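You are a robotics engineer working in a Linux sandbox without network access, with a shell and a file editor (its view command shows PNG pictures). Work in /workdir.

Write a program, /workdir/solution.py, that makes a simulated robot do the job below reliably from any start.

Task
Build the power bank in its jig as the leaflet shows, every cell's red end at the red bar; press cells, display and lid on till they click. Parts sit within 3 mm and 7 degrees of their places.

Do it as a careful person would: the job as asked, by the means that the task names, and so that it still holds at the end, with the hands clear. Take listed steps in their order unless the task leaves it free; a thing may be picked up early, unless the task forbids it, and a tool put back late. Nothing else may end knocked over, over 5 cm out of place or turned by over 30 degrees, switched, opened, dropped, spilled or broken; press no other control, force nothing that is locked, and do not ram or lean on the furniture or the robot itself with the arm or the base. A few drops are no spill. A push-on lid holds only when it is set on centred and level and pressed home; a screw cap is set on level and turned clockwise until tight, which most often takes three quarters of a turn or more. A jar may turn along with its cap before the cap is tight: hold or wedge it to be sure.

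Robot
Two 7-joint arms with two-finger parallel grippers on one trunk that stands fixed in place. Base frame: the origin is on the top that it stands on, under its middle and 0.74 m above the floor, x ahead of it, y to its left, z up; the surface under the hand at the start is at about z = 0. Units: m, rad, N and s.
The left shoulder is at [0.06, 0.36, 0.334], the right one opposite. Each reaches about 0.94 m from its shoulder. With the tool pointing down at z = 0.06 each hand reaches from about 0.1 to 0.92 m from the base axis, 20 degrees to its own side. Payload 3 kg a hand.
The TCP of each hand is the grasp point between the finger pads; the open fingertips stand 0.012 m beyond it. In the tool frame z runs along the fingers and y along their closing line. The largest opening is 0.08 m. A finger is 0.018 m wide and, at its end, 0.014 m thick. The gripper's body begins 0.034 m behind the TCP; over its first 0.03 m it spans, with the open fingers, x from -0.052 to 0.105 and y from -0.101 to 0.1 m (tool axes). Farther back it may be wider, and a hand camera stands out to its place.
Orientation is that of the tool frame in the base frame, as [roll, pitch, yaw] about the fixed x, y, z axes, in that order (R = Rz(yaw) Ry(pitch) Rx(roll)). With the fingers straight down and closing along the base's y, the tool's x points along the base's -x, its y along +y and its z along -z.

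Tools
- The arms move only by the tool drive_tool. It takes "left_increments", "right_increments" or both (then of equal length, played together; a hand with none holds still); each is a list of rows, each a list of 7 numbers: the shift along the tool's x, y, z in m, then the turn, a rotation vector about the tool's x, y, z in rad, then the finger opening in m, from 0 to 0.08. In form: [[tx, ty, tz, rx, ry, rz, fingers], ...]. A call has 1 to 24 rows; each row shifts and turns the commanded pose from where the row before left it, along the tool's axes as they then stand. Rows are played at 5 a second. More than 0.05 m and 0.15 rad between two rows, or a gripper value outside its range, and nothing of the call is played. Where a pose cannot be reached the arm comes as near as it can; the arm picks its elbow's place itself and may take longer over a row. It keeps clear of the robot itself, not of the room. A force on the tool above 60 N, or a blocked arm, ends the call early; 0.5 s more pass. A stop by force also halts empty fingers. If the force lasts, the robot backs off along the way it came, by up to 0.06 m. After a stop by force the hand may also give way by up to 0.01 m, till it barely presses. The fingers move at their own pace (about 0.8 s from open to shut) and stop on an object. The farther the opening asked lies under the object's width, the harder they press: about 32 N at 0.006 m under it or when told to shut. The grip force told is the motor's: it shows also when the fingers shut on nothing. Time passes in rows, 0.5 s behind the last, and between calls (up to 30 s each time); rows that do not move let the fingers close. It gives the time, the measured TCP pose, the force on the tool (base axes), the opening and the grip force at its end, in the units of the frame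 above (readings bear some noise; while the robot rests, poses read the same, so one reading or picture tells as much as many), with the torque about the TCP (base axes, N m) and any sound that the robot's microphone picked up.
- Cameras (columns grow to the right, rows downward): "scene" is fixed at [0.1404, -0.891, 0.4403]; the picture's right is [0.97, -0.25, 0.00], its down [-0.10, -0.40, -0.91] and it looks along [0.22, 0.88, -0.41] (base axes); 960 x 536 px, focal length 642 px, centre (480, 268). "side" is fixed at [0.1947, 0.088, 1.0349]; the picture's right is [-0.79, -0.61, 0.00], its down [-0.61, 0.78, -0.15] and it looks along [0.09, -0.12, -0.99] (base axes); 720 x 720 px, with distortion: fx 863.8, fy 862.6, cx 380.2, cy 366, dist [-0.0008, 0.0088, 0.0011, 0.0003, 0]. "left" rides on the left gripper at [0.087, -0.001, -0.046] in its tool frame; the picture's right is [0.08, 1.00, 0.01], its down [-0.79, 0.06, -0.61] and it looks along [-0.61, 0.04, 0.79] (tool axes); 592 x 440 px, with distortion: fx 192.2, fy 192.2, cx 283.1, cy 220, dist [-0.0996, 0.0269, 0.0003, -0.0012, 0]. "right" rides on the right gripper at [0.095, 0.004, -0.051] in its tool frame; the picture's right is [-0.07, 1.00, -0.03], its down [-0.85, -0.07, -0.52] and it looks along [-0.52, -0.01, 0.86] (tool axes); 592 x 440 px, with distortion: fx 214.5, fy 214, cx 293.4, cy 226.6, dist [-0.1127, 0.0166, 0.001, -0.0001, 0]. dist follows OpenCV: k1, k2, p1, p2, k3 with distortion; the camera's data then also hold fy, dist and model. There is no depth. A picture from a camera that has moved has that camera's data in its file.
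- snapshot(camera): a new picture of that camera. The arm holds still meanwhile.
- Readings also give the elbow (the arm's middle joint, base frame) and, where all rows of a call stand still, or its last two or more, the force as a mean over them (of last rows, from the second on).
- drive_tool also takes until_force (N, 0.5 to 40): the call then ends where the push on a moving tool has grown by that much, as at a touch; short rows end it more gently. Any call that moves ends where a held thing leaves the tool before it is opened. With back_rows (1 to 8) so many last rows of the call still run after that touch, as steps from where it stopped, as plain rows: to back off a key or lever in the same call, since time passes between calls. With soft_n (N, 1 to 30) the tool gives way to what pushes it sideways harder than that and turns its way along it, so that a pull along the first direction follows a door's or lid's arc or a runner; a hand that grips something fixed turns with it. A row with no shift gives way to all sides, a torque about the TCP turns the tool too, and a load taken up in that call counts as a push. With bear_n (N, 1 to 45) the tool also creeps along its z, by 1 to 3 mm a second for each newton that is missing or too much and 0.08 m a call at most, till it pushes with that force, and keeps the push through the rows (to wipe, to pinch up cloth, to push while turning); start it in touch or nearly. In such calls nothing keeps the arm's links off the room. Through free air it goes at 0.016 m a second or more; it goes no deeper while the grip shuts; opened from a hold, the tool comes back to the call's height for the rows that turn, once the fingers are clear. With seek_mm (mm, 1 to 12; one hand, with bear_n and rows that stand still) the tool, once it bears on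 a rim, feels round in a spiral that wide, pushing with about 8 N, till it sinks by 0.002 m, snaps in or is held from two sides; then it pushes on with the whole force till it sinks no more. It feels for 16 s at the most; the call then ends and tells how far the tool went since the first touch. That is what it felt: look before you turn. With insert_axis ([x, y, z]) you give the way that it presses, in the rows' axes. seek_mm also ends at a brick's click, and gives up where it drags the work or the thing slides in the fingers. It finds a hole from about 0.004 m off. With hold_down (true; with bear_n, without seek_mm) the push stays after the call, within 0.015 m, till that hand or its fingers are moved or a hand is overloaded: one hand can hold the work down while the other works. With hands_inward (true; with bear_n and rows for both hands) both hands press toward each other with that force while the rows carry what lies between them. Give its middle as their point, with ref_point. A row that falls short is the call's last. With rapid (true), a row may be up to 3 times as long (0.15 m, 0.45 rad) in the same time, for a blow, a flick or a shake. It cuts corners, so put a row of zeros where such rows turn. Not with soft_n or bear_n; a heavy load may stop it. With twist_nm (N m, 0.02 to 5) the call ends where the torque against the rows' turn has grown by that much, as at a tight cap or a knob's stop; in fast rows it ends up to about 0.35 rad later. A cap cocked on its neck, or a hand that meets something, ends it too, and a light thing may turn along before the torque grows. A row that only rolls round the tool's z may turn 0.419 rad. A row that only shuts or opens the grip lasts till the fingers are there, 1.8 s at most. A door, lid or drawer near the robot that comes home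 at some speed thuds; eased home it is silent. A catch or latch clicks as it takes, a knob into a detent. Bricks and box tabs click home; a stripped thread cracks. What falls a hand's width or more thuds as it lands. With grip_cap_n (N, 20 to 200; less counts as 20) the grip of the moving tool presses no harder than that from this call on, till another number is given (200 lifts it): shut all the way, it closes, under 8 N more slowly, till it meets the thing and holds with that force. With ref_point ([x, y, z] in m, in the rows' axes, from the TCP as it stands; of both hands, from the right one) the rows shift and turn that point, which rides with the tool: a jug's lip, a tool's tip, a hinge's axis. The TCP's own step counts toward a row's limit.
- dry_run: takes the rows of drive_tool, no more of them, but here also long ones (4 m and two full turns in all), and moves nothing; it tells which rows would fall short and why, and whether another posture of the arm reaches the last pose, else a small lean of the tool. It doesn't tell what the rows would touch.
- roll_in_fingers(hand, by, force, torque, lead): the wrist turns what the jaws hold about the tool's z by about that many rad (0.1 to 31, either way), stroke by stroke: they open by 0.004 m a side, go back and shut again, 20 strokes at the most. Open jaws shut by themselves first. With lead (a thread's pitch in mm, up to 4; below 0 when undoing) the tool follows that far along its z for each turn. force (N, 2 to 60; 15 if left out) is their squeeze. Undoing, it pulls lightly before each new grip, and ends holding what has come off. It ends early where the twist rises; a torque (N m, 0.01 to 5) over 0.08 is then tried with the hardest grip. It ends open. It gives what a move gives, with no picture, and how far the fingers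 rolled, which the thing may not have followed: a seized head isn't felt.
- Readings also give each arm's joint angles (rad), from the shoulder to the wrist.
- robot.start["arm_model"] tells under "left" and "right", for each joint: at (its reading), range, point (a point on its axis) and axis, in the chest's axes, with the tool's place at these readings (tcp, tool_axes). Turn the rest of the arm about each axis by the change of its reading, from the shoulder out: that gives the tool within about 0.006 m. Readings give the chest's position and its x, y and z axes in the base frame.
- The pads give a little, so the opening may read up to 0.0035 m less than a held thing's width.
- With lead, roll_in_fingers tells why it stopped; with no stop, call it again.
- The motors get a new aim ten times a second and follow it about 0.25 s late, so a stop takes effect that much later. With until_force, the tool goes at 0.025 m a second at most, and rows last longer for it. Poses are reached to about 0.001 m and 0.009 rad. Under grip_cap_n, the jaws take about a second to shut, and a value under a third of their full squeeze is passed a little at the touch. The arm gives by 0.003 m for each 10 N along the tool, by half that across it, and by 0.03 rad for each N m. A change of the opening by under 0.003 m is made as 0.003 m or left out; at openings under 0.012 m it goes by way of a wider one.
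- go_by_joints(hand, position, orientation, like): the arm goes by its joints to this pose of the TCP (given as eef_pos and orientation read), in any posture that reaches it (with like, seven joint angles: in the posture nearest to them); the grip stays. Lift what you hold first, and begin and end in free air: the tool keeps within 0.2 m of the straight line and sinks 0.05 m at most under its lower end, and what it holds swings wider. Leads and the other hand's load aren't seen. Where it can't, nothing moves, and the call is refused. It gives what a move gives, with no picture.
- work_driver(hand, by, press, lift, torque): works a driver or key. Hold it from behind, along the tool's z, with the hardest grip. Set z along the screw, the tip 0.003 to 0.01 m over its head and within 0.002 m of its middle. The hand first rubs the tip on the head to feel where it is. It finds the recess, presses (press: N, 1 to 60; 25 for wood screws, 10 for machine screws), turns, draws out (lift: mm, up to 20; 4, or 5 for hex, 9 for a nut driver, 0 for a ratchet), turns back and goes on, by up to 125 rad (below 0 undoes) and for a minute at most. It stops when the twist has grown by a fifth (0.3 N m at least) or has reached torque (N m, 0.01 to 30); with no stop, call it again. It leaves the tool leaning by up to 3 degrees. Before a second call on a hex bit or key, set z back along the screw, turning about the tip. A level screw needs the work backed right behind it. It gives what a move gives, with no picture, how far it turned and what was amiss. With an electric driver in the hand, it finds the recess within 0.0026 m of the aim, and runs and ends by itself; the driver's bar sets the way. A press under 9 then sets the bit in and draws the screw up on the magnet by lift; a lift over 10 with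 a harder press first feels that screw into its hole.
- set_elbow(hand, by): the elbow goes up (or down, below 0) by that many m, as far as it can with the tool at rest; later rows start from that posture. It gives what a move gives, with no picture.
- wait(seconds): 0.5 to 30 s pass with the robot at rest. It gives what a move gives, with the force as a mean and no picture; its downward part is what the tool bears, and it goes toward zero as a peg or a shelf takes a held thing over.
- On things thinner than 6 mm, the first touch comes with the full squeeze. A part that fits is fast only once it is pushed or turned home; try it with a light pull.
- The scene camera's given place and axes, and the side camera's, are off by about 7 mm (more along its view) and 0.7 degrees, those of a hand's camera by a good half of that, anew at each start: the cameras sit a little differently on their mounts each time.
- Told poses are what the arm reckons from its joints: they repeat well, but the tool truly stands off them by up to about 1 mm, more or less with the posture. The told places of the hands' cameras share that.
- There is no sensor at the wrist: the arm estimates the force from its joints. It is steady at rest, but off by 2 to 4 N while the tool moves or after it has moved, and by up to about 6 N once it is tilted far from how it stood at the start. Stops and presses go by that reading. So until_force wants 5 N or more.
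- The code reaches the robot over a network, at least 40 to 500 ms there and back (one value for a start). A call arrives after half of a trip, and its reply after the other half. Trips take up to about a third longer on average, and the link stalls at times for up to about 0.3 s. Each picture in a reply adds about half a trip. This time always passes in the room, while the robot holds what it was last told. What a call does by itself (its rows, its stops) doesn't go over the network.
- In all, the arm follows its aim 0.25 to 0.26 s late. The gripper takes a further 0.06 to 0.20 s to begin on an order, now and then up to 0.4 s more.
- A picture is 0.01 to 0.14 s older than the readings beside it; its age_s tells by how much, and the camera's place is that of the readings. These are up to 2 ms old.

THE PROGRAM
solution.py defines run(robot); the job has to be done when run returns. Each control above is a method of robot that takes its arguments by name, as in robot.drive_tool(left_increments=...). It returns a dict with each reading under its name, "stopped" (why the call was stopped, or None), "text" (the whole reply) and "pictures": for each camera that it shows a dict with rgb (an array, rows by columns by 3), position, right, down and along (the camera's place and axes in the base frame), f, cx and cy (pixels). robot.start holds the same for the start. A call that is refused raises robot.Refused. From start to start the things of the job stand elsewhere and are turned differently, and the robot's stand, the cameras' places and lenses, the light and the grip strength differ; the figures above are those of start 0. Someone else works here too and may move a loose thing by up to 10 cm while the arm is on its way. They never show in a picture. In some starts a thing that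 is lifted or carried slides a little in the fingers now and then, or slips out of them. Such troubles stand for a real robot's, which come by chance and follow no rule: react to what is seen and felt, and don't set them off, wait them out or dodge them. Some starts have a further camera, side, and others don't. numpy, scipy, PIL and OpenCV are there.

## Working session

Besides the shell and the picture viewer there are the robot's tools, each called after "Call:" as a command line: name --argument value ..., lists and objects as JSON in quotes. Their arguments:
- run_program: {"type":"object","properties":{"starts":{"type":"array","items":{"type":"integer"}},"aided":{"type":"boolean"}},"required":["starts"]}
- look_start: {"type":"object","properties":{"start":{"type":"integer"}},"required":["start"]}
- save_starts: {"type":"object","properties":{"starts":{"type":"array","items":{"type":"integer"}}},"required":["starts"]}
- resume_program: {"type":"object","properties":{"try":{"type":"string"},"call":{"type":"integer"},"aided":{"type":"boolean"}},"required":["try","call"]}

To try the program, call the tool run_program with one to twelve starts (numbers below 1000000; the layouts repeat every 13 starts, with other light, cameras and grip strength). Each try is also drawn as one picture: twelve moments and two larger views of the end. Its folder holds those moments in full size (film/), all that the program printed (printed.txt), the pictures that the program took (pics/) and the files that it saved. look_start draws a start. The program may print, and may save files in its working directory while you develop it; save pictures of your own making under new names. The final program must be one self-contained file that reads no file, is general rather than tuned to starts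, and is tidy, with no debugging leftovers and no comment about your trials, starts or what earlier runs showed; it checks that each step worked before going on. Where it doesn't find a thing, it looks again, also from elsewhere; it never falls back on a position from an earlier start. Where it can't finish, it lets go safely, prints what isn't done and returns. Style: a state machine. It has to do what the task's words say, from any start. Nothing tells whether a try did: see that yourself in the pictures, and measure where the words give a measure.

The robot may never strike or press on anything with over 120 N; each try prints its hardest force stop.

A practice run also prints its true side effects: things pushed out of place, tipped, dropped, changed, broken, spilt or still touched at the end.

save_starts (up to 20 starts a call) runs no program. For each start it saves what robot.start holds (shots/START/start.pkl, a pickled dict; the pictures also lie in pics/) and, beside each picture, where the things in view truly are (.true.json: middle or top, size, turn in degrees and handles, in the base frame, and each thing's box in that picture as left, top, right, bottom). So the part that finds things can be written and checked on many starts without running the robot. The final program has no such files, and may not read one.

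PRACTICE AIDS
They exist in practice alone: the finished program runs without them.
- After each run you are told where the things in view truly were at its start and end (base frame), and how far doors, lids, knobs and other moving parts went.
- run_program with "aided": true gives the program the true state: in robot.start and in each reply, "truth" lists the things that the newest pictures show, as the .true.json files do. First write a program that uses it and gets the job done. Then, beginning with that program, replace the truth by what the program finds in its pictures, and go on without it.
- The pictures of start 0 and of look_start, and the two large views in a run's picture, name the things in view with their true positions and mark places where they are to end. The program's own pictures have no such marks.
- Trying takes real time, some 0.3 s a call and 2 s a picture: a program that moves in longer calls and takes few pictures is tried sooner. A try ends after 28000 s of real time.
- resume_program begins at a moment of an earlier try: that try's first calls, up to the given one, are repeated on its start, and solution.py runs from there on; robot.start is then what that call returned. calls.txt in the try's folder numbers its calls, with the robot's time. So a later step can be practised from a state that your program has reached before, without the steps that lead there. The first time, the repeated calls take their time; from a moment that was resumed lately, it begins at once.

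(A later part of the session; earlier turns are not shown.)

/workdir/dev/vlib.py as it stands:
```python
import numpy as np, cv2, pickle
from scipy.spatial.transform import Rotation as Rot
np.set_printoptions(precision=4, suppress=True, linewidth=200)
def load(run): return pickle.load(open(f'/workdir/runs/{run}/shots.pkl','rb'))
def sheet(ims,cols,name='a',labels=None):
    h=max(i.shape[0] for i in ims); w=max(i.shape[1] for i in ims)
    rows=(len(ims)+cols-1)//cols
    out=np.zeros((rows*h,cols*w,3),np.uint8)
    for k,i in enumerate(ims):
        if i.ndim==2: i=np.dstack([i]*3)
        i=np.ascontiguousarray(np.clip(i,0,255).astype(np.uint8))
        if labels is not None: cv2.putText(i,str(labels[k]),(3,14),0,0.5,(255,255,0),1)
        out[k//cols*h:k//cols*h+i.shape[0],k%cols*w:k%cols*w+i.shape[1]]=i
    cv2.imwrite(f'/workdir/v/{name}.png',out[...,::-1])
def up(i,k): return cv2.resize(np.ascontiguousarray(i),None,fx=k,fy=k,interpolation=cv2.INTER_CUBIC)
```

```bash
cd /workdir && cat src/c_vision.py; cat dev/hook.py dev/p2.py
```

```text
# ----------------------------------------------------------------------- cameras and edge fitting

MOUNT_DOUBT = np.r_[6.0, 6.0, 9.0, 0.015, 0.015, 0.015, np.full(7, 0.0007)]  # shift, turn, joint zeros
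READING_DOUBT = np.r_[np.full(3, 0.06), np.full(3, 0.0002)]
EDGE_DOUBT = 0.6    # px
GAMMA = 1.6         # blur spreads light evenly, not pixel values
FAINT = 0.07        # weakest contrast that counts as an edge


def finger_boxes(gap):
    """Boxes that fill the two fingers, in tool axes."""
    pieces = ((9, 0, 15.2, -6.5, 12), (9, 6, 20, -14, -6.5), (9, 11, 26, -24, -14), (11, 11, 26.5, -36, -24))
    return np.array([np.sort([(-x, side * (gap / 2 + near), top), (x, side * (gap / 2 + far), end)], axis=0)
                     for x, near, far, top, end in pieces for side in (1, -1)])


PALM_BOX = np.array([[(-30.0, -104, -110), (30, 104, -32)]])


def crossed(points, eye, boxes):
    """Which of the lines of sight from the points to the eye pass through one of the boxes."""
    way = eye - points
    way = np.where(np.abs(way) < 1e-6, 1e-6, way)[:, None]
    a, b = (boxes[:, 0] - points[:, None]) / way, (boxes[:, 1] - points[:, None]) / way
    enters, leaves = np.minimum(a, b).max(-1), np.maximum(a, b).min(-1)
    return ((enters < leaves) & (leaves > 0) & (enters < 1)).any(1)


class Rig:
    """An arm's joints and hand camera, with the measured errors of the camera's mount and the joints' zeros."""

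    def __init__(self, model, chest):
        self.model, self.chest = model, chest
        self.camera = np.eye(4)     # in tool axes
        self.error = np.zeros(13)
        self.balance = np.ones(3, np.float32)
        self.green = np.zeros(3, np.float32)    # weights that tell how much greener than the bench top a colour is

    def joint_lines(self, joints):
        T, axes, points = self.chest, [], []
        for axis, point, turn in zip(self.model["axis"], self.model["point"], np.subtract(joints, self.model["at"])):
            axis, point = unit(np.array(axis)), 1000 * np.array(point)
            axes.append(T[:3, :3] @ axis)
            points.append(carry(T, point))
            T = T @ pose(point, axis * turn) @ pose(-point)
        return np.array(axes), np.array(points)

    def joint_effect(self, joints, at):
        """How a pose at this place shifts and turns with each joint."""
        axes, points = self.joint_lines(joints)
        return np.c_[np.cross(axes, at - points), axes].T

    def true_pose(self, told, joints):
        return nudged(told, self.joint_effect(joints, told[:3, 3]) @ self.error[6:])


class View:
    """A picture from a hand camera."""

    def __init__(self, picture, rig, joints, gap):
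        self.rig, self.joints, self.gap = rig, joints, gap
        self.raw = picture["rgb"]
        self.focus = np.array([picture["f"], picture.get("fy", picture["f"])])
        self.centre = np.array([picture["cx"], picture["cy"]]) - 0.5
        self.lens = np.array(picture.get("dist", np.zeros(5)), float)
        self.size = np.array(self.raw.shape[1::-1])
        axes = Rotation.from_matrix(np.c_[picture["right"], picture["down"], picture["along"]])
        self.told = pose(1000 * np.array(picture["position"]), axes.as_rotvec())
        self.effect = np.c_[np.kron(np.eye(2), self.told[:3, :3]), rig.joint_effect(joints, self.told[:3, 3])]
        self.develop()
        self.correct()

    def develop(self):
        self.rgb = cv2.GaussianBlur(self.raw * self.rig.balance, (0, 0), 0.6)

    def correct(self):
        self.pose = nudged(self.told, self.effect @ self.rig.error)
        self.eye = self.pose[:3, 3]
        self.tool = self.rig.true_pose(self.told @ inverse(self.rig.camera), self.joints)

    def project(self, points):
        """Pixels of the points, and which of them lie in the picture."""
        local = (points - self.eye) @ self.pose[:3, :3]
        x, y = np.clip(np.moveaxis(local[..., :2] / np.maximum(local[..., 2:], 1), -1, 0), -4, 4)
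        k1, k2, p1, p2, k3 = self.lens
        r = x * x + y * y
        bulge = 1 + r * (k1 + r * (k2 + r * k3))
        pixels = np.stack([x * bulge + 2 * p1 * x * y + p2 * (r + 2 * x * x),
                           y * bulge + 2 * p2 * x * y + p1 * (r + 2 * y * y)], -1) * self.focus + self.centre
        unfolded = (r < 4) & (1 + r * (3 * k1 + r * (5 * k2 + r * 7 * k3)) > 0.3)
        return pixels, (local[..., 2] > 20) & unfolded & ((pixels > 4) & (pixels < self.size - 5)).all(-1)

    def rays(self, pixels):
        """Lines of sight through the pixels, in the camera's axes."""
        matrix = np.array([[self.focus[0], 0, self.centre[0]], [0, self.focus[1], self.centre[1]], [0, 0, 1]])
        flat = cv2.undistortPointsIter(np.array(pixels, float).reshape(-1, 1, 2), matrix, self.lens,
                                       None, None, (3, 40, 1e-6)).reshape(-1, 2)
        return unit(np.c_[flat, np.ones(len(flat))])

    def colours(self, pixels):
        return cv2.remap(self.rgb, pixels.astype(np.float32), None, cv2.INTER_CUBIC, borderMode=cv2.BORDER_REPLICATE)

    def behind_gripper(self, points, margin=1.5):
        to_tool = inverse(self.tool)
        boxes = np.r_[finger_boxes(self.gap), PALM_BOX] + margin * np.array([[-1], [1]])
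        return crossed(carry(to_tool, points), carry(to_tool, self.eye), boxes)

    def covered(self, grid):
        """The same for a fine grid of places."""
        coarse = grid[::4, ::4]
        hidden = self.behind_gripper(coarse.reshape(-1, 3), 4).reshape(coarse.shape[:2])
        return np.kron(hidden, np.ones((4, 4), bool))[:grid.shape[0], :grid.shape[1]]


class Thing:
    def __init__(self, kind, at, scale):
        self.kind, self.pose, self.scale = kind, at, scale
        self.shape = SHAPES[kind]

    def place(self, points):
        return carry(self.pose, self.scale * np.asarray(points, float))

    def local(self, points):
        return carry(inverse(self.pose), points) / self.scale

    @property
    def middle(self):
        return self.place((self.shape.low + self.shape.high) / 2)

    @property
    def radius(self):
        return self.scale * np.linalg.norm(self.shape.high - self.shape.low) / 2

    def corners(self, margin=0):
        return self.place(np.where(CORNERS, self.shape.high + margin, self.shape.low - margin))

    def at(self, other_pose):
        return Thing(self.kind, other_pose, self.scale)

    def distances(self, points):
        """How far each point lies outside the thing; below 0 inside it."""
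        low, high = self.shape.solids.transpose(1, 2, 0)[..., None]
        local = np.ascontiguousarray(self.local(points).T)[:, None]
        beyond = np.maximum(low - local, local - high, order="C")
        return self.scale * (np.sqrt((np.maximum(beyond, 0) ** 2).sum(0)) + np.minimum(beyond.max(0), 0)).min(0)

    def hides(self, points, eye, margin):
        return crossed(self.local(points), self.local(eye), self.shape.solids + margin * np.array([[-1], [1]]))


def tints(rgb, rig):
    """How white, black, red, blue, green and yellow the colours are."""
    r, g, b = np.moveaxis(rgb, -1, 0)
    return np.stack([rgb.min(-1), -rgb.max(-1), r - 1.25 * g, 1.5 * (b - g), rgb @ rig.green, r - b])


def edges_in_view(thing, view, others):
    """The thing's edge points that nothing hides, their colours, their pixels and the way out across each."""
    point, tangent, out, colour = thing.shape.seen_from(thing.local(view.eye))
    placed = thing.place(point)
    pixel, shows = view.project(placed)
    across = unit(view.project(thing.place(point + 0.1 * tangent))[0] - pixel)[:, ::-1] * (1, -1)
    across *= np.where(dot(across, view.project(thing.place(point + 0.1 * out))[0] - pixel) < 0, -1, 1)[:, None]
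    if shows.any():
        shows &= ~view.behind_gripper(placed) & ~thing.hides(placed, view.eye, -0.35)
        for other in others:
            if other is not thing and np.linalg.norm(other.middle - thing.middle) < other.radius + thing.radius + 60:
                shows &= ~other.hides(placed, view.eye, 0.3)
    return point[shows], colour[shows], pixel[shows], across[shows]


class Edges:
    """A thing's edge points as a picture shows them, each looked for within reach px of where it should be."""

    def __init__(self, thing, view, reach, others=()):
        self.thing, self.view = thing, view
        self.point, self.colour, pixel, across = edges_in_view(thing, view, others)
        self.count, self.contrast, self.plane = len(pixel), np.zeros(0), np.zeros((0, 3))
        if self.count:
            along = across[:, ::-1] * (-1, 1)
            offset = self.search(pixel, along, across, reach + 2 * thing.shape.glints)
            pixel = pixel + (offset - thing.shape.glints * np.median(offset).clip(-1.5, 3))[:, None] * across
            plane = np.cross(view.rays(pixel), view.rays(pixel + along))
            self.plane = plane / (dot(plane, view.rays(pixel + across)) + 1e-12)[:, None]

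    def search(self, pixel, along, across, reach):
        """Offsets of the edges: the face's colour picks each one, and the step in colour there pins it down."""
        offsets = np.arange(-round(2 * reach) - 6, round(2 * reach) + 7) / 2
        line = pixel[:, None] + offsets[:, None] * across[:, None]
        rgb = sum(self.view.colours(line + aside * along[:, None]) for aside in (-0.7, 0, 0.7)) / 3
        each = np.arange(self.count)
        tint = tints(rgb, self.view.rig)[self.colour, each]
        drop = (tint[:, :-6] + tint[:, 1:-5] - tint[:, 5:-1] - tint[:, 6:])[:, 3:-3] / 2
        best = np.argmax(drop * np.exp(-0.5 * (offsets[6:-6] / reach) ** 2), 1) + 6
        inside, outside = rgb[each, best - 3], rgb[each, best + 3]
        self.contrast = drop[each, best - 6] / (np.maximum(inside, outside).max(-1) + 25)
        rgb = np.maximum(rgb, 0) ** GAMMA
        change = rgb[each, best - 3] - rgb[each, best + 3]
        change = change + 2 * change.mean(-1, keepdims=True)
        slope = np.pad(dot(rgb[:, :-2] - rgb[:, 2:], change[:, None]), ((0, 0), (1, 1)))
        best = best + np.argmax(slope[each[:, None], best[:, None] + np.arange(-2, 3)], 1) - 2
        before, peak, after = (slope[each, best + k] for k in (-1, 0, 1))
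        self.contrast[(before > peak) | (after > peak)] = 0
        return offsets[best] + np.clip(0.25 * (after - before) / np.maximum(2 * peak - before - after, 1e-6), -0.5, 0.5)

    def errors(self):
        """For each point: how many px it lies off its edge, how that grows with its place, and the place."""
        placed = self.thing.place(self.point)
        sight = placed - self.view.eye
        distance = np.linalg.norm(sight, axis=1, keepdims=True)
        gradient = self.plane @ self.view.pose[:3, :3].T / distance
        return dot(gradient, sight), gradient, placed

    def weights(self, error, tolerance):
        trust = np.clip((self.contrast - FAINT / 2) / (3 * FAINT), 0, 1)
        return trust / (1 + (error / tolerance) ** 2) ** 2 / EDGE_DOUBT ** 2

    def agree(self, tolerance=0.8):
        return (np.abs(self.errors()[0]) < tolerance) & (self.contrast > FAINT)


def sensitivity(gradient, placed, pivot):
    return np.c_[gradient, np.cross(placed - pivot, gradient)]


def stiffness(shift, turn, axes=np.eye(3)):
    """How firmly a pose is believed, from the doubt in its shifts along and turns about the given axes."""
    frame = np.kron(np.eye(2), axes)
    return frame @ np.diag(1 / np.r_[shift, turn] ** 2.0) @ frame.T


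def agreement(thing, views, others=()):
    """The share of the thing's visible edge points that the pictures bear out, and how many there are."""
    found = [agrees for view in views for agrees in Edges(thing, view, 2, others).agree()]
    return sum(found) / (len(found) + 2), len(found)


def slide(thing, views, steps, others=()):
    """Nudges the thing by that one of the steps at which its edges show best."""
    total = np.zeros(len(steps))
    for view in views:
        point, colour, pixel, across = edges_in_view(thing, view, others)
        placed = thing.place(point)
        moves = [np.broadcast_to(way, placed.shape) for way in (X, Y, Z)]
        moves += [np.cross(way, placed - thing.pose[:3, 3]) for way in (X, Y, Z)]
        effect = np.stack([view.project(placed + 0.01 * move)[0] - pixel for move in moves], 1) / 0.01
        at = np.float32(pixel[:, None]) + np.float32(steps) @ np.float32(effect)
        images = tints(view.rgb, view.rig)
        for own in np.unique(colour):
            inside, outside = (cv2.remap(images[own], at[colour == own] + np.float32(side * across[colour == own, None]),
                                         None, cv2.INTER_LINEAR, borderMode=cv2.BORDER_REPLICATE) for side in (-1, 1))
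            total += np.tanh((inside - outside) / 40).sum(0)
    thing.pose = nudged(thing.pose, steps[np.argmax(total - 1e-3 * np.abs(steps).sum(1))])


def lattice(*spans):
    """Every combination of evenly spread values; each span is (largest value, count to each side)."""
    return np.array(list(itertools.product(*(np.linspace(-most, most, 2 * count + 1) for most, count in spans))))


def fit(thing, views, belief, expected=None, others=(), reaches=(5, 3, 1.5, 1.5)):
    """Moves the thing till its edges lie on the pictures'. Returns how firmly they hold it there."""
    expected = thing.pose if expected is None else expected
    for reach in reaches:
        found = [Edges(thing, view, reach, others) for view in views]
        for tolerance in (reach, 0.6 * reach, 0.4 * reach):
            firmness, pull = belief.copy(), belief @ difference(thing.pose, expected)
            for edges in found:
                error, gradient, placed = edges.errors()
                rows = sensitivity(gradient, placed, thing.pose[:3, 3])
                weighted = rows.T * edges.weights(error, tolerance) / max(1, reach / 1.5) ** 2 / (1 + edges.count / 60)
                firmness += weighted @ rows
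                pull += weighted @ error
            thing.pose = nudged(thing.pose, -np.linalg.solve(firmness, pull))
    return firmness


def calibrate_by_edges(things, views, rigs, reaches=(3, 2, 1.5, 1.5)):
    """Refines the rigs' errors, the things' poses and their common scale together. The first thing lies level."""
    first = 13 * len(rigs) + 1
    size = first + 6 * len(things)
    doubt = np.r_[np.tile(MOUNT_DOUBT, len(rigs)), 0.02, np.tile([3, 3, 3, 0.03, 0.03, 0.03], len(things))]
    tilt = slice(first + 3, first + 5)
    doubt[tilt] = 3e-4
    for reach in reaches:
        firmness, pull = np.diag(1 / doubt ** 2), np.zeros(size)
        pull[tilt] = np.cross(Z, things[0].pose[:3, 2])[:2] / doubt[tilt] ** 2
        pull[:first - 1] = np.concatenate([rig.error / MOUNT_DOUBT ** 2 for rig in rigs])
        for view in views:
            joint = np.diag(np.r_[np.zeros(size), 1 / READING_DOUBT ** 2, 0])
            for index, thing in enumerate(things):
                edges = Edges(thing, view, reach, things)
                error, gradient, placed = edges.errors()
                camera = -sensitivity(gradient, placed, view.eye)
< truncated 4 characters >            rows = np.c_[camera @ view.effect, dot(gradient, placed - thing.pose[:3, 3]) / thing.scale,
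                             sensitivity(gradient, placed, thing.pose[:3, 3]), camera, error]
                slots = np.r_[13 * rigs.index(view.rig) + np.arange(13), first - 1,
                              first + 6 * index + np.arange(6), size + np.arange(7)]
                joint[np.ix_(slots, slots)] += rows.T * edges.weights(error, 0.4 * reach) @ rows
            own = slice(size, size + 6)
            joint -= joint[:, own] @ np.linalg.solve(joint[own, own], joint[own])
            firmness += joint[:size, :size]
            pull += joint[:size, -1]
        step = -np.linalg.solve(firmness, pull)
        for index, rig in enumerate(rigs):
            rig.error = rig.error + step[13 * index:13 * index + 13]
        for thing, own_step in zip(things, step[first:].reshape(-1, 6)):
            thing.pose, thing.scale = nudged(thing.pose, own_step), thing.scale + step[first - 1]
        for view in views:
            view.correct()


def plan_view(view, height, grain, radius):
    """The picture as seen from straight above, on the level at this height: image, what is seen, places."""
    steps = np.arange(-radius, radius, grain, dtype=np.float32)
    places = np.dstack([*np.meshgrid(view.eye[0] + steps, view.eye[1] - steps), np.full((len(steps),) * 2, height)])
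    pixels, seen = view.project(places)
    return view.colours(pixels), seen & ~view.covered(places), places


def landmarks(view):
    """Lines of sight, in the camera's axes, to distinct spots of a picture, and their descriptions."""
    grain = 0.8 * view.eye[2] / view.focus[0]
    image, seen, places = plan_view(view, 0, grain, 1.5 * view.eye[2])
    grey = image.mean(-1)
    grey = np.clip(grey * 220 / np.percentile(grey[seen], 99), 0, 255).astype(np.uint8)
    spots, looks = cv2.SIFT_create(900, contrastThreshold=0.02).detectAndCompute(
        grey, cv2.erode(seen.astype(np.uint8), np.ones((9, 9))))
    small = [i for i, spot in enumerate(spots) if spot.size < 10]
    if len(small) < 3:
        return None
    at = np.array([spots[i].pt for i in small]) - 0.25
    found = places[0, 0] + grain * np.c_[at[:, 0], -at[:, 1], np.zeros(len(at))]
    return unit((found - view.eye) @ view.pose[:3, :3]), looks[small]


def meeting(eyes, rays):
    """Where pairs of lines of sight come nearest, how far along each that is, and by what angle they miss."""
    base, normal = eyes[1] - eyes[0], np.cross(rays[0], rays[1])
    lengths = np.array([dot(np.cross(base, ray), normal) for ray in rays[::-1]]) / (dot(normal, normal) + 1e-12)
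    miss = dot(base, unit(normal)) / (np.hypot(*lengths) + 1e-6)
    return (eyes + lengths[..., None] * rays).mean(0), lengths, miss


def calibrate_by_landmarks(views, rigs):
    """Finds the rigs' errors from spots that show in two pictures. Returns the spots' places."""
    marks = [landmarks(view) for view in views]
    owners, sights = [], []
    for i, j in itertools.combinations([i for i, mark in enumerate(marks) if mark], 2):
        if 50 < np.linalg.norm(views[i].eye - views[j].eye) < 300:
            for best, second in cv2.BFMatcher().knnMatch(marks[i][1], marks[j][1], k=2):
                if best.distance < min(0.75 * second.distance, 220):
                    owners.append((i, j))
                    sights.append((marks[i][0][best.queryIdx], marks[j][0][best.trainIdx]))
    owners, sights = np.array(owners, int).reshape(-1, 2).T, np.array(sights).reshape(-1, 2, 3).transpose(1, 0, 2)

    def meet(errors):
        poses = np.array([nudged(view.told, view.effect @ errors.reshape(-1, 13)[rigs.index(view.rig)])
                          for view in views])[owners]
        return meeting(poses[..., :3, 3], np.einsum("knij,knj->kni", poses[..., :3, :3], sights))

    errors, doubt = np.concatenate([rig.error for rig in rigs]), np.tile(MOUNT_DOUBT, len(rigs))
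    for tolerance in np.geomspace(0.03, 0.0015, 12):
        places, lengths, miss = meet(errors)
        sound = (lengths.min(0) > 100) & (lengths.max(0) < 600) & (places[:, 2] > -40)
        rows = np.array([(meet(errors + 1e-3 * step)[2] - miss) * 1e3 for step in np.diag(doubt)]).T
        weighted = rows.T * sound / (1 + (miss / tolerance) ** 2) ** 2 / (3 * tolerance) ** 2
        errors = errors - doubt * np.linalg.solve(weighted @ rows + np.eye(len(doubt)), weighted @ miss + errors / doubt)
    for rig, error in zip(rigs, errors.reshape(-1, 13)):
        rig.error = error
    for view in views:
        view.correct()
    places, _, miss = meet(errors)
    return places[sound & (np.abs(miss) < 0.002)]


def balance_colours(rig, views):
    """Takes the palest things that a camera has seen for white, and the commonest green for the bench top's."""
    own = [view for view in views if view.rig is rig]
    rgb = np.concatenate([cv2.resize(view.raw, (74, 55), interpolation=cv2.INTER_AREA).reshape(-1, 3) for view in own])
    rgb = rgb[rgb.max(1) < 245]
    white = rgb[rgb.min(1) >= np.percentile(rgb.min(1), 90)].mean(0)
    rig.balance = (180 / white).astype(np.float32)
    rgb = rgb * rig.balance
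    r, g, b = np.median(rgb[colour_maps(rgb[None])[TOP][0] > 0.5], axis=0)
    rig.green = np.float32([-2.4, (2.4 * r + 1.4 * b) / g, -1.4])
    for view in own:
        view.develop()


# ======================================================================= DEV ONLY
import time, pickle, os, copy, traceback
np.set_printoptions(precision=2, suppress=True, linewidth=220)
_LOG=None; _T0=time.time()
_print=print
def log(*a): _print(*a,file=_LOG,flush=True)
def print(*a):
    if not a[0].startswith('Setback'): _print(' '.join(a)[:40])
def show(T): return np.r_[T[:3,3],Rotation.from_matrix(T[:3,:3]).as_euler('xyz',degrees=True)]
def dshow(a,b):
    d=difference(inverse(b)@a,np.eye(4)); return np.r_[d[:3],np.degrees(d[3:])]
DROPS={}; _RNG=None
def _sabotage(k):
    j=_JOB
    if _STATE!='bring' or j.aside is not None or j.pecks or not DROPS.get(j.part.kind) or len(next(v for x,v in k.items() if x.endswith('increments')))<5: return False
    DROPS[j.part.kind]-=1; return True
def SETUP(job): pass
class Proxy:
    def __init__(s,r): s.r=r; s.start=r.start; s.Refused=r.Refused; s.n=0; s.truth=None; s.t={}
    def __getattr__(s,name):
        def call(**k):
            if name=='drive_tool' and _sabotage(k):
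                key=next(x for x in k if x.endswith('increments')); rows=k[key]; i=_RNG.integers(1,len(rows)); rows=[list(x) for x in rows[:i+3]]
                for x in rows[i:]: x[6]=min(.08,_JOB.width/1000+.012)
                s.r.drive_tool(**{key:rows}); r=dict(s.r.drive_tool(**{key:[[0]*7]*3})); s.n+=2; r['stopped']='SABOTAGE: the held thing left the tool'
                log(f'    [{s.n}] sabotage left the tool at',np.round(1000*np.array(r[key.replace('increments','eef_pos')]))); return r
            t=time.time(); s.n+=1; r=getattr(s.r,name)(**k); s.t[name]=s.t.get(name,0)+time.time()-t
            if r.get('truth'): s.truth=r['truth']
            if name=='drive_tool':
                extra=[l for l in r['text'].split('\n') if not l.startswith(('left_','right_','chest','clock','left joints','right joints'))]
                extra=[l for l in extra if 'as much as was asked' not in l and not l.startswith('stops so far')]
                if extra: log(f'    [{s.n}]',' / '.join(extra)[:400])
            if name=='go_by_joints': log(f'    [{s.n}] untwist')
            if name=='dry_run':
                bad=[f'{k}: {v}' for k,v in r.items() if 'fall short' in k]
                if bad and s.t.setdefault('bad',0)<60: s.t['bad']+=1; log(f'    [{s.n}] dry',bad[0][:200])
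            return r
        return call
def _wrap(cls,name,after):
    f=getattr(cls,name)
    def g(self,*a,**k): return after(f,self,*a,**k)
    g.__name__=name; setattr(cls,name,g)
def _thing(t): return (t.kind,t.pose.copy(),t.scale)
def _look(f,arm):
    r=arm.robot.snapshot(camera=arm.name); p=r['pictures'][arm.name]; v=arm.view(p); v.n=arm.robot.n; j=_JOB; _LAST[:]=_LAST[-3:]+[v]
    q={k:x for k,x in p.items() if k!='rgb'}; q['png']=cv2.imencode('.png',p['rgb'])[1]
    pickle.dump(dict(pic=q,hand=arm.name,q=arm.joints,gap=arm.gap,n=v.n,state=_STATE,kind=j.part.kind if j.part else None,step=len(STEPS)-len(j.steps),hold=j.hold,truth=r.get('truth'),
        rig=(arm.rig.error,arm.rig.camera,arm.rig.balance),things=[_thing(t) for t in j.bench.parts],part=j.part and _thing(j.part)),_VIEWS); _VIEWS.flush()
    if j.hold is not None and r.get('truth'):
        t=j.part.at(v.tool@j.hold); c=[x for x in r['truth'] if KIND.get(x['name'])==t.kind]
        if c:
            x=min(c,key=lambda x:np.linalg.norm(1000*np.array(x['centre'])-t.middle)); d=1000*np.array(x['centre'])-t.middle
            if np.abs(d).max()>1.6 or (x['tilt']>1 and t.kind!='cell'): log(f'    [{v.n}] TRUTH off',d@v.tool[:3,:3],'tilt',x['tilt'])
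    return v
KIND={'power bank shell':'shell','red contact bar':'red bar','black contact bar':'black bar','power bank board':'board','port plate':'port plate','cell strap':'strap','lamp reflector':'reflector','power button':'button','round cell':'cell','charge display':'display','power bank lid':'lid'}
_wrap(Arm,'look',_look)
def _feel(f,arm,*stops,**k):
    r=f(arm,*stops,**k)
    if 'until_force' in k or 'bear_n' in k or (_STATE=='press' and k.get('stride',9)<2):
        log(f'    [{arm.robot.n}] {"seek" if "bear_n" in k else "feel"}',difference(arm.pose,raised(_JOB.seated_tool,_JOB.move.drop) if _STATE=='insert' else stops[-1])[:3],f'z {arm.pose[2,3]:.2f} F',arm.force,f'gap {arm.gap:.2f}')
    return r
_wrap(Arm,'feel',_feel)
def _home(f,arm,T,*a,**k):
    n=arm.robot.n; f(arm,T,*a,**k); log('    home',arm.robot.n-n,difference(arm.pose,T)*(1,1,1,1e3,1e3,1e3))
_wrap(Arm,'home_in',_home)
def _sight(f,j,part,views,*a,**k):
    p=part.pose; r=f(j,part,views,*a,**k); log('    sight',[v.n for v in views],dshow(part.pose,p),np.array([agreement(part,[v],j.bench.parts)[0] for v in views]),f'foot {part.corners()[:,2].min()-j.bench.level:.2f}'); return r
_wrap(Job,'sight',_sight)
def _refit(f,j,views,*a,**k):
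    B=[t for t in j.bench.built if t.kind in('shell','board')]; P=[t.pose for t in B]; r=f(j,views,*a,**k)
    if B: log('    base',[v.n for v in views],*[x for t,p in zip(B,P) for x in (dshow(t.pose,p)[[0,1,5]],round(agreement(t,views,j.bench.parts)[0],2))])
_wrap(Job,'refit_assembly',_refit)
def _inseat(f,j,part):
    r=f(j,part)
    if _STATE=='check': log('    verdict',r,np.array(j.off_seat(part)),'felt',j.felt_home,f'share {agreement(part,_LAST[-2:],j.bench.parts)[0]:.2f}')
    return r
_wrap(Job,'in_seat',_inseat); _LAST=[]
def _save(job):
    b=job.bench
    pickle.dump(dict(level=b.level,scale=b.scale,jig=_thing(b.jig),fixtures=[_thing(t) for t in b.fixtures],loose=[_thing(t) for t in b.loose],built=[_thing(t) for t in b.built],left=len(job.steps),arm=job.arms.index(job.arm),
        arms=[({k:v for k,v in vars(a).items() if k not in('robot','rig')},vars(a.rig)) for a in job.arms],n=job.robot.n,top=b.plan.maps[TOP].astype(np.float16)),open(f'state{job.robot.n}.pkl','wb'))
def _load(robot,path):
    d=pickle.load(open(path,'rb')); arms=iter(d['arms']); init=Arm.__init__
    def fake(a,robot,name):
        av,rv=next(arms); vars(a).update(av); a.robot=robot; a.rig=Rig(None,None); vars(a.rig).update(rv)
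    Arm.__init__=fake; job=Job(robot); Arm.__init__=init; b=job.bench
    b.level,b.scale,b.jig=d['level'],d['scale'],Thing(*d['jig'])
    for k in('fixtures','loose','built'): setattr(b,k,[Thing(*t) for t in d[k]])
    b.plan=Plan([],b.level+10); b.plan.maps[TOP]=d['top'].astype(np.float32)
    job.steps=STEPS[len(STEPS)-d['left']:]; job.arm=job.arms[d['arm']]; robot.n=d['n']
    return job
def run(robot):
    global _LOG,_VIEWS,_JOB,_STATE,_RNG
    _RNG=np.random.default_rng(int(sum(p['rgb'].sum() for p in robot.start.get('pictures',{}).values())))
    _LOG=open('log.txt','w'); _VIEWS=open('views.pkl','wb'); robot=Proxy(robot)
    job=_JOB=Job(robot) if not RESUME else _load(robot,RESUME)
    pickle.dump({a.name:(a.rig.model,a.rig.chest) for a in job.arms},open('rigs.pkl','wb'))
    def state(f,j):
        global _STATE
        _STATE=f.__name__
        if _STATE=='next_step' and j.bench.jig:
            _save(j); log(f'== step {len(STEPS)-len(j.steps)} {j.steps[0].kind if j.steps else ""} call {robot.n} t {time.time()-_T0:.0f}')
            if len(STEPS)-len(j.steps)>=UNTIL: return None
        h=j.hold
        try: r=f(j)
        except (Setback,robot.Refused) as e: log(f'  !! {_STATE} [{robot.n}]',e); raise
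        if _STATE=='survey':
            log(f'  scale {j.bench.scale:.4f} level {j.bench.level:.2f}','missing',[k for k in KIT if j.bench.missing(k)],[(t.kind,t.pose[:2,3].round()) for t in j.bench.fixtures[3:]],show(j.bench.jig.pose))
        elif _STATE=='approach' and j.move: log('  approach',j.arm.name,f'grip {j.move.grip.width:.0f} at {j.move.grip.at[0]:.0f} cost {j.move.cost:.1f} drop {j.move.drop:.1f}',j.move.pick[:3,3].round(),j.arm.coordinates(j.move.pick)[[3,4,6]],j.arm.coordinates(j.move.place)[[3,4,6]])
        elif _STATE=='grasp' and j.hold is not None: log('  grasp',f'gap-width {j.arm.gap-j.part.scale*j.move.grip.width:.2f} hold',show(DOWN@j.hold))
        elif h is not None and j.hold is not None and h is not j.hold: log(' ',_STATE,'hold change',difference(j.hold,h)*(1,1,1,57.3,57.3,57.3))
        elif _STATE not in('next_step','insert','press','check','start'): log(' ',_STATE,'->',r and r.__name__)
        return r
    names=[n for n in list(vars(Job))]; names=names[names.index('start'):]
    for n in names:
        if not n.startswith('_'): _wrap(Job,n,state)
    if RESUME: job.start=job.next_step
    SETUP(job)
    try: job.run()
    except Exception: log(traceback.format_exc()); raise
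    finally: log('END left',len(job.steps),'calls',robot.n,f't {time.time()-_T0:.0f}',{k:round(v) for k,v in robot.t.items()})
PATIENCE=14
def SETUP(job):
    DROPS.update({'red bar':int(_RNG.random()<.5),'black bar':int(_RNG.random()<.6),'port plate':int(_RNG.random()<.7),'cell':1,'strap':1,'display':2,'reflector':2,'button':2,'board':int(_RNG.random()<.35),'lid':int(_RNG.random()<.3)})
    search,give_up=Job.search,Job.give_up; seen={}
    def skip(j):
        log('  SKIP',j.step.kind); j.steps.pop(0); j.effort=j.presses=0; j.tried=[]; j.last_seen=None; return j.next_step
    def search2(j):
        if j.last_seen is None and j.step.kind not in('cell','board','shell') and seen.get(len(j.steps)): return skip(j)
        place=j.last_seen; r=search(j)
        if place is not None and j.step.kind!='cell':
            seen[len(j.steps)]=1
            for x in j.robot.truth or []:
                if KIND.get(x['name'])==j.step.kind and x['tilt']>10: j.look_round(1000*np.array(x['centre']),j.yaw)
        return r
    def give_up2(j):
        r=give_up(j); return r if j.step.kind in('board','shell') else skip(j)
    Job.search,Job.give_up=search2,give_up2
```

```bash
cd /workdir && cat dev/ed.py dev/sum.py dev/L.sh dev/lab.py dev/t20.py; ls runs | tail -14
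```

```text
import re
def sub(f,a,b):
    f='/workdir/'+f; s=open(f).read(); assert s.count(a)==1,(f,a,s.count(a)); open(f,'w').write(s.replace(a,b))
def between(f,a,b,new):
    """replace from marker a up to (not including) marker b"""
    f='/workdir/'+f; s=open(f).read(); assert s.count(a)==1,(f,a,s.count(a)); i=s.index(a); j=s.index(b,i+1) if b else len(s); open(f,'w').write(s[:i]+new+s[j:])
A,B,C,D,E,F,G='src/a_head.py src/b_shapes.py src/c_vision.py src/d_find.py src/e_arm.py src/f_bench.py src/g_job.py'.split(); H='dev/hook.py'
import sys,glob,re,collections
for d in sorted(glob.glob(f'/workdir/runs/{sys.argv[1]}*'),key=lambda d:int(d.split('start')[-1])):
    try: L=open(d+'/log.txt').read().split('\n')
    except Exception: continue
    step='survey'; ev=collections.OrderedDict(); 
    for l in L:
        if l.startswith('== step'): step=' '.join(l.split()[2:4])
        m=re.match(r'  !! (\w+) \[(\d+)\] (.*)',l)
        k=None
        if m: k=m[1]+':'+('SLIP' if 'left the tool' in l else m[3].replace('the ','')[:38])
        elif 'bring hold' in l: k='bring'
        elif 'make_room ->' in l: k='room'
        elif 'search ->' in l: k='search'
        elif 'Traceback' in l: k='CRASH'
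        if k: ev.setdefault(step,collections.Counter())[k]+=1
    print(d.split('/')[-1],re.search(r"missing (\[.*?\])",'\n'.join(L))[1] if any('missing' in l for l in L) else '',[l for l in L if l][-1][:32])
    for s,c in ev.items():
        if dict(c)!={'bring':1}: print('    ',s,'|',', '.join(k+(f' x{n}' if n>1 else '') for k,n in c.items()))
#!/bin/bash
# L.sh run 'from-regex' nlines
sed -n "/$2/,\$p" /workdir/runs/$1/log.txt | grep -v " dry " | sed -e 's/; the commanded pose is now the measured one//' -e 's/  */ /g' -e 's/\[ /[/g' | cut -c1-${4:-150} | head -${3:-40}
import glob, pickle, sys, time, os
from vlib import sheet, up, load
for _f in sorted(glob.glob('/workdir/src/*.py')): exec(compile(open(_f).read(),_f,'exec'))
np.set_printoptions(precision=2, suppress=True, linewidth=200)
def mkviews(S,model):
    rigs={h:Rig(model[h],pose((0,0,334))) for h in ('left','right')}
    V=[]
    for s in S:
        v=View(s,rigs[s['hand']],s['q'],1000*s['gap']); v.rig.camera=inverse(pose(1000*np.array(s['p']),Rotation.from_euler('xyz',s['rpy']).as_rotvec()))@v.told; v.correct(); v.tag=s['tag']; v.truth=s.get('truth'); V.append(v)
    return V,rigs
def overlay(t,v,others=(),n=400,reach=2,pad=8):
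    e=Edges(t,v,reach,others)
    if not e.count: return np.zeros((n,n,3),np.uint8)
    uv=v.project(t.place(e.point))[0]; c=(uv.min(0)+uv.max(0))/2; r=np.ptp(uv,axis=0).max()/2+pad; k=n/(2*r)
    im=cv2.warpAffine(v.raw,np.array([[k,0,n/2-k*c[0]],[0,k,n/2-k*c[1]]]),(n,n),flags=cv2.INTER_CUBIC)
    im=np.clip(im*(230/max(np.percentile(im,99.5),1)),0,255).astype(np.uint8)
    for p,ok in zip(uv,e.agree()): cv2.circle(im,tuple(np.round(16*((p-c)*k+n/2)).astype(int)),20,(0,255,255) if ok else (255,0,255),-1,cv2.LINE_AA,4)
    return im
def show(T): return np.r_[T[:3,3],Rotation.from_matrix(T[:3,:3]).as_euler('xyz',degrees=True)]
def flat(x,y,z,yaw): return pose((x,y,z),(0,0,np.radians(yaw)))
KIND={'power bank shell':'shell','red contact bar':'red bar','black contact bar':'black bar','power bank board':'board','port plate':'port plate','cell strap':'strap','lamp reflector':'reflector','power button':'button','round cell':'cell','charge display':'display','power bank lid':'lid'}
def truth_things(truth):
    sc=[t for t in truth if t['name'] in('power bank shell','power bank lid')][0]['size'][0]*1000/186.8; out=[]
    for t in truth:
        if t['name'] in KIND:
            th=Thing(KIND[t['name']],flat(*(1000*np.array(t['centre'])),t['yaw']),sc); th.pose[:3,3]-=th.middle-th.pose[:3,3]; th.tilt=t['tilt']; out.append(th)
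    return out
def surveyed(run):
    S=load(run); V,rigs=mkviews(S,S[0]['arm_model'])
    for r in rigs.values(): balance_colours(r,V)
    f=f'/workdir/runs/{run}/cal.pkl'
    if not os.path.exists(f):
        P=calibrate_by_landmarks(V,list(rigs.values())); pickle.dump((P,[r.error for r in rigs.values()]),open(f,'wb'))
    P,E=pickle.load(open(f,'rb'))
    for r,e in zip(rigs.values(),E): r.error=e
    for v in V: v.correct()
    return V,rigs,P,truth_things(max((v.truth for v in V),key=lambda tr:sum(t['name'] in KIND for t in tr)))
LAY=[0,1,2,3,5,6,7,8,9,10,11,12]
def runviews(run):
    """views of a dev run, keyed by call number; rigs hold the last calibration"""
    d=glob.glob(f'/workdir/runs/{run}*')[0]; R=pickle.load(open(d+'/rigs.pkl','rb')); rigs={h:Rig(*R[h]) for h in R}; S=[]
    with open(d+'/views.pkl','rb') as f:
        while True:
            try: S.append(pickle.load(f))
            except Exception: break
    for s in S: r=rigs[s['hand']]; r.error,r.camera,r.balance=s['rig']
    class L(dict):
        def __missing__(self,n):
            s=self.S[n]; p=dict(s['pic']); p['rgb']=cv2.imdecode(p['png'],1); v=self[n]=View(p,rigs[s['hand']],s['q'],s['gap']); v.s=s; v.n=n
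            v.things=[Thing(*t) for t in s['things']]; v.part=s['part'] and next((t for t in v.things if t.kind==s['part'][0] and np.allclose(t.pose,s['part'][1])),Thing(*s['part']))
            return v
    V=L(); V.S={s['n']:s for s in S}
    for r in rigs.values():
        b=r.balance; own=[V[s['n']] for s in [s for s in S if rigs[s['hand']] is r][:15]]
        if own: balance_colours(r,own)
    return V,rigs
class FakeRobot:
    def __init__(s,k): s.start=pickle.load(open(f'/workdir/shots/{k}/start.pkl','rb'))
def offline_bench(k):
    arms=[Arm(FakeRobot(k),n) for n in('right','left')]; b=Bench(arms); f=f'/workdir/runs/005_start{k}/bench.pkl'
    if not os.path.exists(f):
        V,rigs,P,T=surveyed(f'005_start{k}'); plan=Plan(V,6); b.find_fixtures(plan); b.find_jig(plan); calibrate_by_edges([b.jig],V,list(rigs.values())); b.measure(); b.find_parts(plan)
        t=lambda t:(t.kind,t.pose,t.scale); pickle.dump((t(b.jig),[t(x) for x in b.fixtures],[t(x) for x in b.loose]),open(f,'wb'))
    j,F,L=pickle.load(open(f,'rb')); b.jig=Thing(*j); b.measure(); b.fixtures=[Thing(*x) for x in F]; b.loose=[Thing(*x) for x in L]
    for x in b.loose: x.pose=levelled(x)
    return b,arms
def crop(v,p,mm,n=420,pts=()):
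    p=np.array(p,float); c=v.project(p)[0]; r=v.focus[0]*mm/np.linalg.norm(v.eye-p); kk=n/(2*r)
    im=cv2.warpAffine(v.raw,np.array([[kk,0,n/2-kk*c[0]],[0,kk,n/2-kk*c[1]]]),(n,n),flags=cv2.INTER_CUBIC)
    im=np.clip(im*(240/max(1,np.percentile(im,99))),0,255).astype(np.uint8)
    for q in pts: cv2.circle(im,tuple(np.round((v.project(q)[0]-c)*kk+n/2).astype(int)),1,(255,0,0),-1)
    return im
def moved(run,a=0,b=1e9,least=3):
    V,_=runviews(run); last={}
    for n,s in V.S.items():
        for x in s['truth'] or []:
            c=np.array(x['centre'])*1000; L=last.setdefault(x['name'],[])
            if not any(np.linalg.norm(c-o)<least for o in (L if 'cell' in x['name'] and 'strap' not in x['name'] or 'mat' in x['name'] else L[-1:])):
                L.append(c)
                if a<=n<=b and (x['name'] in KIND or 'mat' in x['name'] or 'jig' in x['name']): print(n,s['state'],x['name'],c.astype(int),x['tilt'],x['yaw'])
def raws(run,ns,cols=3,k=1):
    V,_=runviews(run); sheet([cv2.resize(V[n].raw,None,fx=k,fy=k,interpolation=cv2.INTER_AREA) for n in ns],cols,labels=ns)
def survey_views(run):
    V,rigs=runviews(run); ns=[n for n,s in V.S.items() if s['state']=='survey']; S=V.S[max(ns)]
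    late=next(s for n,s in V.S.items() if n>max(ns)); jig=Thing(*late['things'][0]); level=jig.pose[2,3]-8*jig.scale
    T=[]
    for n in ns[:30]:
        for x in V.S[n]['truth'] or []:
            c=1000*np.array(x['centre'])
            if x['name'] in KIND and not any(k==KIND[x['name']] and np.linalg.norm(c-o)<12 for k,o,_ in T): T.append((KIND[x['name']],c,x['yaw']))
    return [V[n] for n in ns[:30]],jig,level,T
def planim(p,im=None):
    im=np.clip(p.rgb*1.3,0,255) if im is None else np.dstack([im*255]*3)
    return im.astype(np.uint8)[::-1,::-1]
def state_bench(run,n):
    d=pickle.load(open(f'/workdir/runs/{run}/state{n}.pkl','rb')); arms=[]
    for av,rv in d['arms']:
        a=Arm.__new__(Arm); vars(a).update(av); a.rig=Rig(None,None); vars(a.rig).update(rv); arms.append(a)
    b=Bench(arms); b.level,b.scale,b.jig=d['level'],d['scale'],Thing(*d['jig'])
    for k in('fixtures','loose','built'): setattr(b,k,[Thing(*t) for t in d[k]])
    b.plan=Plan([],b.level+10); b.plan.maps[TOP]=d['top'].astype(np.float32); return b,arms
exec(open('lab.py').read())
import re
for d in sorted(glob.glob('/workdir/runs/'+sys.argv[1])):
    try: L=open(d+'/log.txt').read()
    except Exception: continue
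    ns=[int(n) for n in re.findall(r'    \[(\d+)\] .*left the tool',L)]; sl=len(set(re.findall(r'\[(\d+)\] TRUTH off',L))); gr=L.count('grasp gap')
    r=d.split('/')[-1]
    print(r,'grasps',gr,'slips',len(ns),'slide pics',sl)
    if not ns: continue
    V,_=runviews(r); T={int(l.split()[0]):float(l.split()[1]) for l in open(d+'/calls.txt') if l[0].isdigit()}
    for n in ns:
        a=max(m for m in V.S if m<n and V.S[m]['state']=='grasp'); k=V.S[a]['kind']
        def tr(ms): return [x for m in ms for x in V.S[m]['truth'] or [] if KIND.get(x['name'])==k]
        old=tr([m for m in V.S if m<n]); new=[x for x in tr([m for m in V.S if m>n][:8]) if all(np.linalg.norm(np.subtract(x['centre'],o['centre']))>.003 for o in old)]
        print('    ',k,n,f'{T[n]-T[a]:.0f}s after grasp at',V.S[a]['part'][1][:3,3].round(),'->',[([round(1000*c) for c in x['centre']],x['tilt'],x['yaw']) for x in new[:1]],'jig',V.S[a]['things'][0][1][:2,3].round())
018_start37
018_start38
019_start39
019_start40
019_start41
019_start43
019_start44
019_start45
019_start46
019_start47
019_start48
019_start49
019_start50
019_start51
```

```bash
cd /workdir && python dev/sum.py 019 | cut -c1-330 | head -120
```

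```text
019_start39 [] END left 0 calls 1186 t 1579 {'d
     0 shell | room, bring x4, bring:SLIP
     3 board | bring:SLIP, check:board isn't where it was, search, bring
     4 port | bring:SLIP, check:port plate isn't where it was, search x2, approach:right arm was stopped: stopped in row , grasp:fingers didn't close on port plate, room, bring, make_room:no hand gets at port plate x2
     5 cell | bring:SLIP
     10 cell | room, bring:left hand has no clear way x8, bring x2, approach:cell isn't where it was, search
     11 strap | bring:SLIP
     12 display | bring:SLIP, search
     13 reflector | bring:SLIP x2, search x2, bring
     14 button | approach:button isn't where it was x2, search x3, bring:SLIP x2, check:button sits askew
     15 lid | room, bring x2
019_start40 [] END left 0 calls 1846 t 2038 {'d
     1 red | bring x65, insert:red bar doesn't go in x13
     4 port | bring:SLIP, search x2, approach:port plate isn't where it was
     5 cell | bring:SLIP, check:cell sits askew, bring
     6 cell | bring:left hand has no clear way x13
     11 strap | bring:SLIP, search
     12 display | bring:SLIP, check:display sits askew, approach:display isn't where it was, search, make_room:no hand gets at strap x4
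     13 reflector | make_room:no hand gets at strap x7
     14 button | bring:SLIP x2, search x2
     15 lid | make_room:no hand gets at strap x7
019_start41 [] END left 0 calls 1591 t 2254 {'d
     5 cell | bring:SLIP, search, bring
     10 cell | room x2, grasp:fingers met something beside cell, bring x2
     11 strap | bring:SLIP, search
     12 display | bring:SLIP x2, search x2, bring x31, insert:display doesn't go in x6
     13 reflector | bring:SLIP x2, search
     14 button | bring:SLIP x2, search x2, bring x31, insert:button doesn't go in x6
     15 lid | room, bring x2
019_start43 [] END left 0 calls 1592 t 2674 {'d
     1 red | bring:SLIP
     2 black | bring:SLIP, search
     3 board | bring:SLIP, search, bring
     4 port | bring:SLIP
     5 cell | bring:SLIP
     11 strap | bring:SLIP, check:strap sits askew, approach:strap isn't where it was, search
     12 display | bring:SLIP x2, search x2, bring x13, check:display sits askew x2, insert:display doesn't go in x2, approach:display isn't where it was
     13 reflector | bring:SLIP, search, approach:reflector isn't where it was, search:right arm was stopped: stopped in row 
     14 button | bring:SLIP, search
     15 lid | bring:SLIP, search, bring x13, check:lid sits askew x6
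019_start44 [] END left 13 calls 1137 t 1294 {'
     1 red | bring:SLIP, check:red bar sits askew, bring x50, insert:red bar doesn't go in x10
     2 black | bring x10, insert:black bar doesn't go in, check:black bar sits askew, approach:black bar isn't where it was, search, make_room:no hand gets at black bar x4
     3 board | bring:SLIP, search x6, bring x6, check:board isn't where it was, room x2, search:no board is in sight x2
019_start45 [] END left 8 calls 1334 t 1681 {'d
     2 black | bring:SLIP, bring
     4 port | bring:SLIP, check:port plate isn't where it was, search x2, approach:port plate isn't where it was
     5 cell | bring:SLIP, check:cell isn't where it was, search, bring x37, insert:cell doesn't go in x7
     6 cell | bring:SLIP, search, bring x6, check:cell sits askew x3, grasp:fingers didn't close on cell
     7 cell | bring x6, room, check:cell sits askew x3, grasp:fingers didn't close on cell x3, search
     8 cell | approach:cell isn't where it was, CRASH
019_start46 [] END left 0 calls 1230 t 1665 {'d
     2 black | bring:SLIP, search x4, approach:black bar isn't where it was x2, room x2, approach:cell isn't where it was, bring, make_room:no hand gets at black bar
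     4 port | bring:SLIP, search x2, room, bring, approach:port plate isn't where it was, make_room:no hand gets at port plate x4
     5 cell | make_room:no hand gets at port plate x7
     6 cell | bring:SLIP, check:cell isn't where it was, search, bring
     7 cell | grasp:fingers met something beside cell, bring
     11 strap | bring:SLIP, check:strap isn't where it was, search
     12 display | room x3, bring x2, approach:display isn't where it was x3, search x4, bring:SLIP
     13 reflector | bring:SLIP, search x2, approach:reflector isn't where it was, grasp:fingers met something beside reflector x4, room
     14 button | bring:SLIP, search x2, approach:button isn't where it was
     15 lid | room, bring:left hand has no clear way x13
019_start47 ['display'] END left 0 calls 911 t 1319 {'dr
     4 port | bring:SLIP, search, bring
     5 cell | bring:SLIP, check:cell sits askew, approach:cell isn't where it was, search, bring
     8 cell | bring:SLIP, search, bring
     11 strap | bring:SLIP, search
     12 display | make_room:no hand gets at display x7
     13 reflector | bring:SLIP x2, search x2, check:reflector isn't where it was
     14 button | bring:SLIP, check:button isn't where it was, search
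     15 lid | bring x7, insert:lid doesn't go in
019_start48 [] END left 0 calls 3050 t 5256 {'d
     2 black | bring:SLIP, check:black bar sits askew, approach:black bar isn't where it was, search, make_room:no hand gets at black bar x4
     5 cell | bring:SLIP, search, bring x42, insert:cell doesn't go in x8
     6 cell | bring x52, insert:cell doesn't go in x8, check:cell sits askew, check:cell isn't where it was
     7 cell | bring x30, insert:cell doesn't go in x4, check:cell isn't where it was, search, insert:left arm was stopped: stopped in row 4 x3, insert:right arm doesn't get to its place, recover:right arm was stopped: stopped in row 
     8 cell | bring x18, insert:left arm doesn't get to its place, insert:cell doesn't go in x3
     11 strap | bring:SLIP, search, bring x10, insert:right arm was stopped: stopped in row  x10
     12 display | make_room:no hand gets at display x7
     13 reflector | room, bring:right hand has no clear way x13
     14 button | approach:button isn't where it was, search x2, room, grasp:fingers didn't close on button, make_room:no hand gets at button x4
     15 lid | bring x65, insert:lid doesn't go in x13
019_start49 [] == step 2 black bar call 207 t 4
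     2 black | bring:SLIP
019_start50 [] END left 0 calls 1596 t 2510 {'d
     2 black | bring:SLIP, check:black bar sits askew, approach:black bar isn't where it was x2, search x2, make_room:no hand gets at black bar x3
     4 port | bring:SLIP
     5 cell | bring:SLIP, check:cell isn't where it was, search, grasp:fingers met something beside cell x5
     6 cell | grasp:fingers met something beside cell x7
     7 cell | grasp:fingers met something beside cell x7
     8 cell | grasp:fingers met something beside cell x7
     9 cell | grasp:fingers met something beside cell x5, bring
     11 strap | bring:SLIP, check:strap isn't where it was, search
     12 display | bring:SLIP x2, search x2, check:display isn't where it was, bring x24, insert:display doesn't go in x4
     13 reflector | bring:SLIP x2, search
     14 button | approach:button isn't where it was, search x2, bring:SLIP
     15 lid | bring x10, insert:lid doesn't go in, check:lid sits askew, approach:lid isn't where it was, search
019_start51 [] END left 0 calls 956 t 1201 {'dr
     1 red | bring:SLIP
     3 board | bring:SLIP, search, bring
     4 port | bring:SLIP, search, bring
     5 cell | bring:SLIP, check:cell sits askew, approach:cell isn't where it was, search, bring
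     6 cell | grasp:SLIP, search, bring
     7 cell | bring:SLIP, search, bring
     11 strap | bring:SLIP, search x2, approach:strap isn't where it was
     12 display | bring:SLIP x2, check:display sits askew
     13 reflector | approach:reflector isn't where it was, search x2, bring:SLIP, make_room:no hand gets at strap x4
     14 button | bring:SLIP
     15 lid | make_room:no hand gets at strap x7
```

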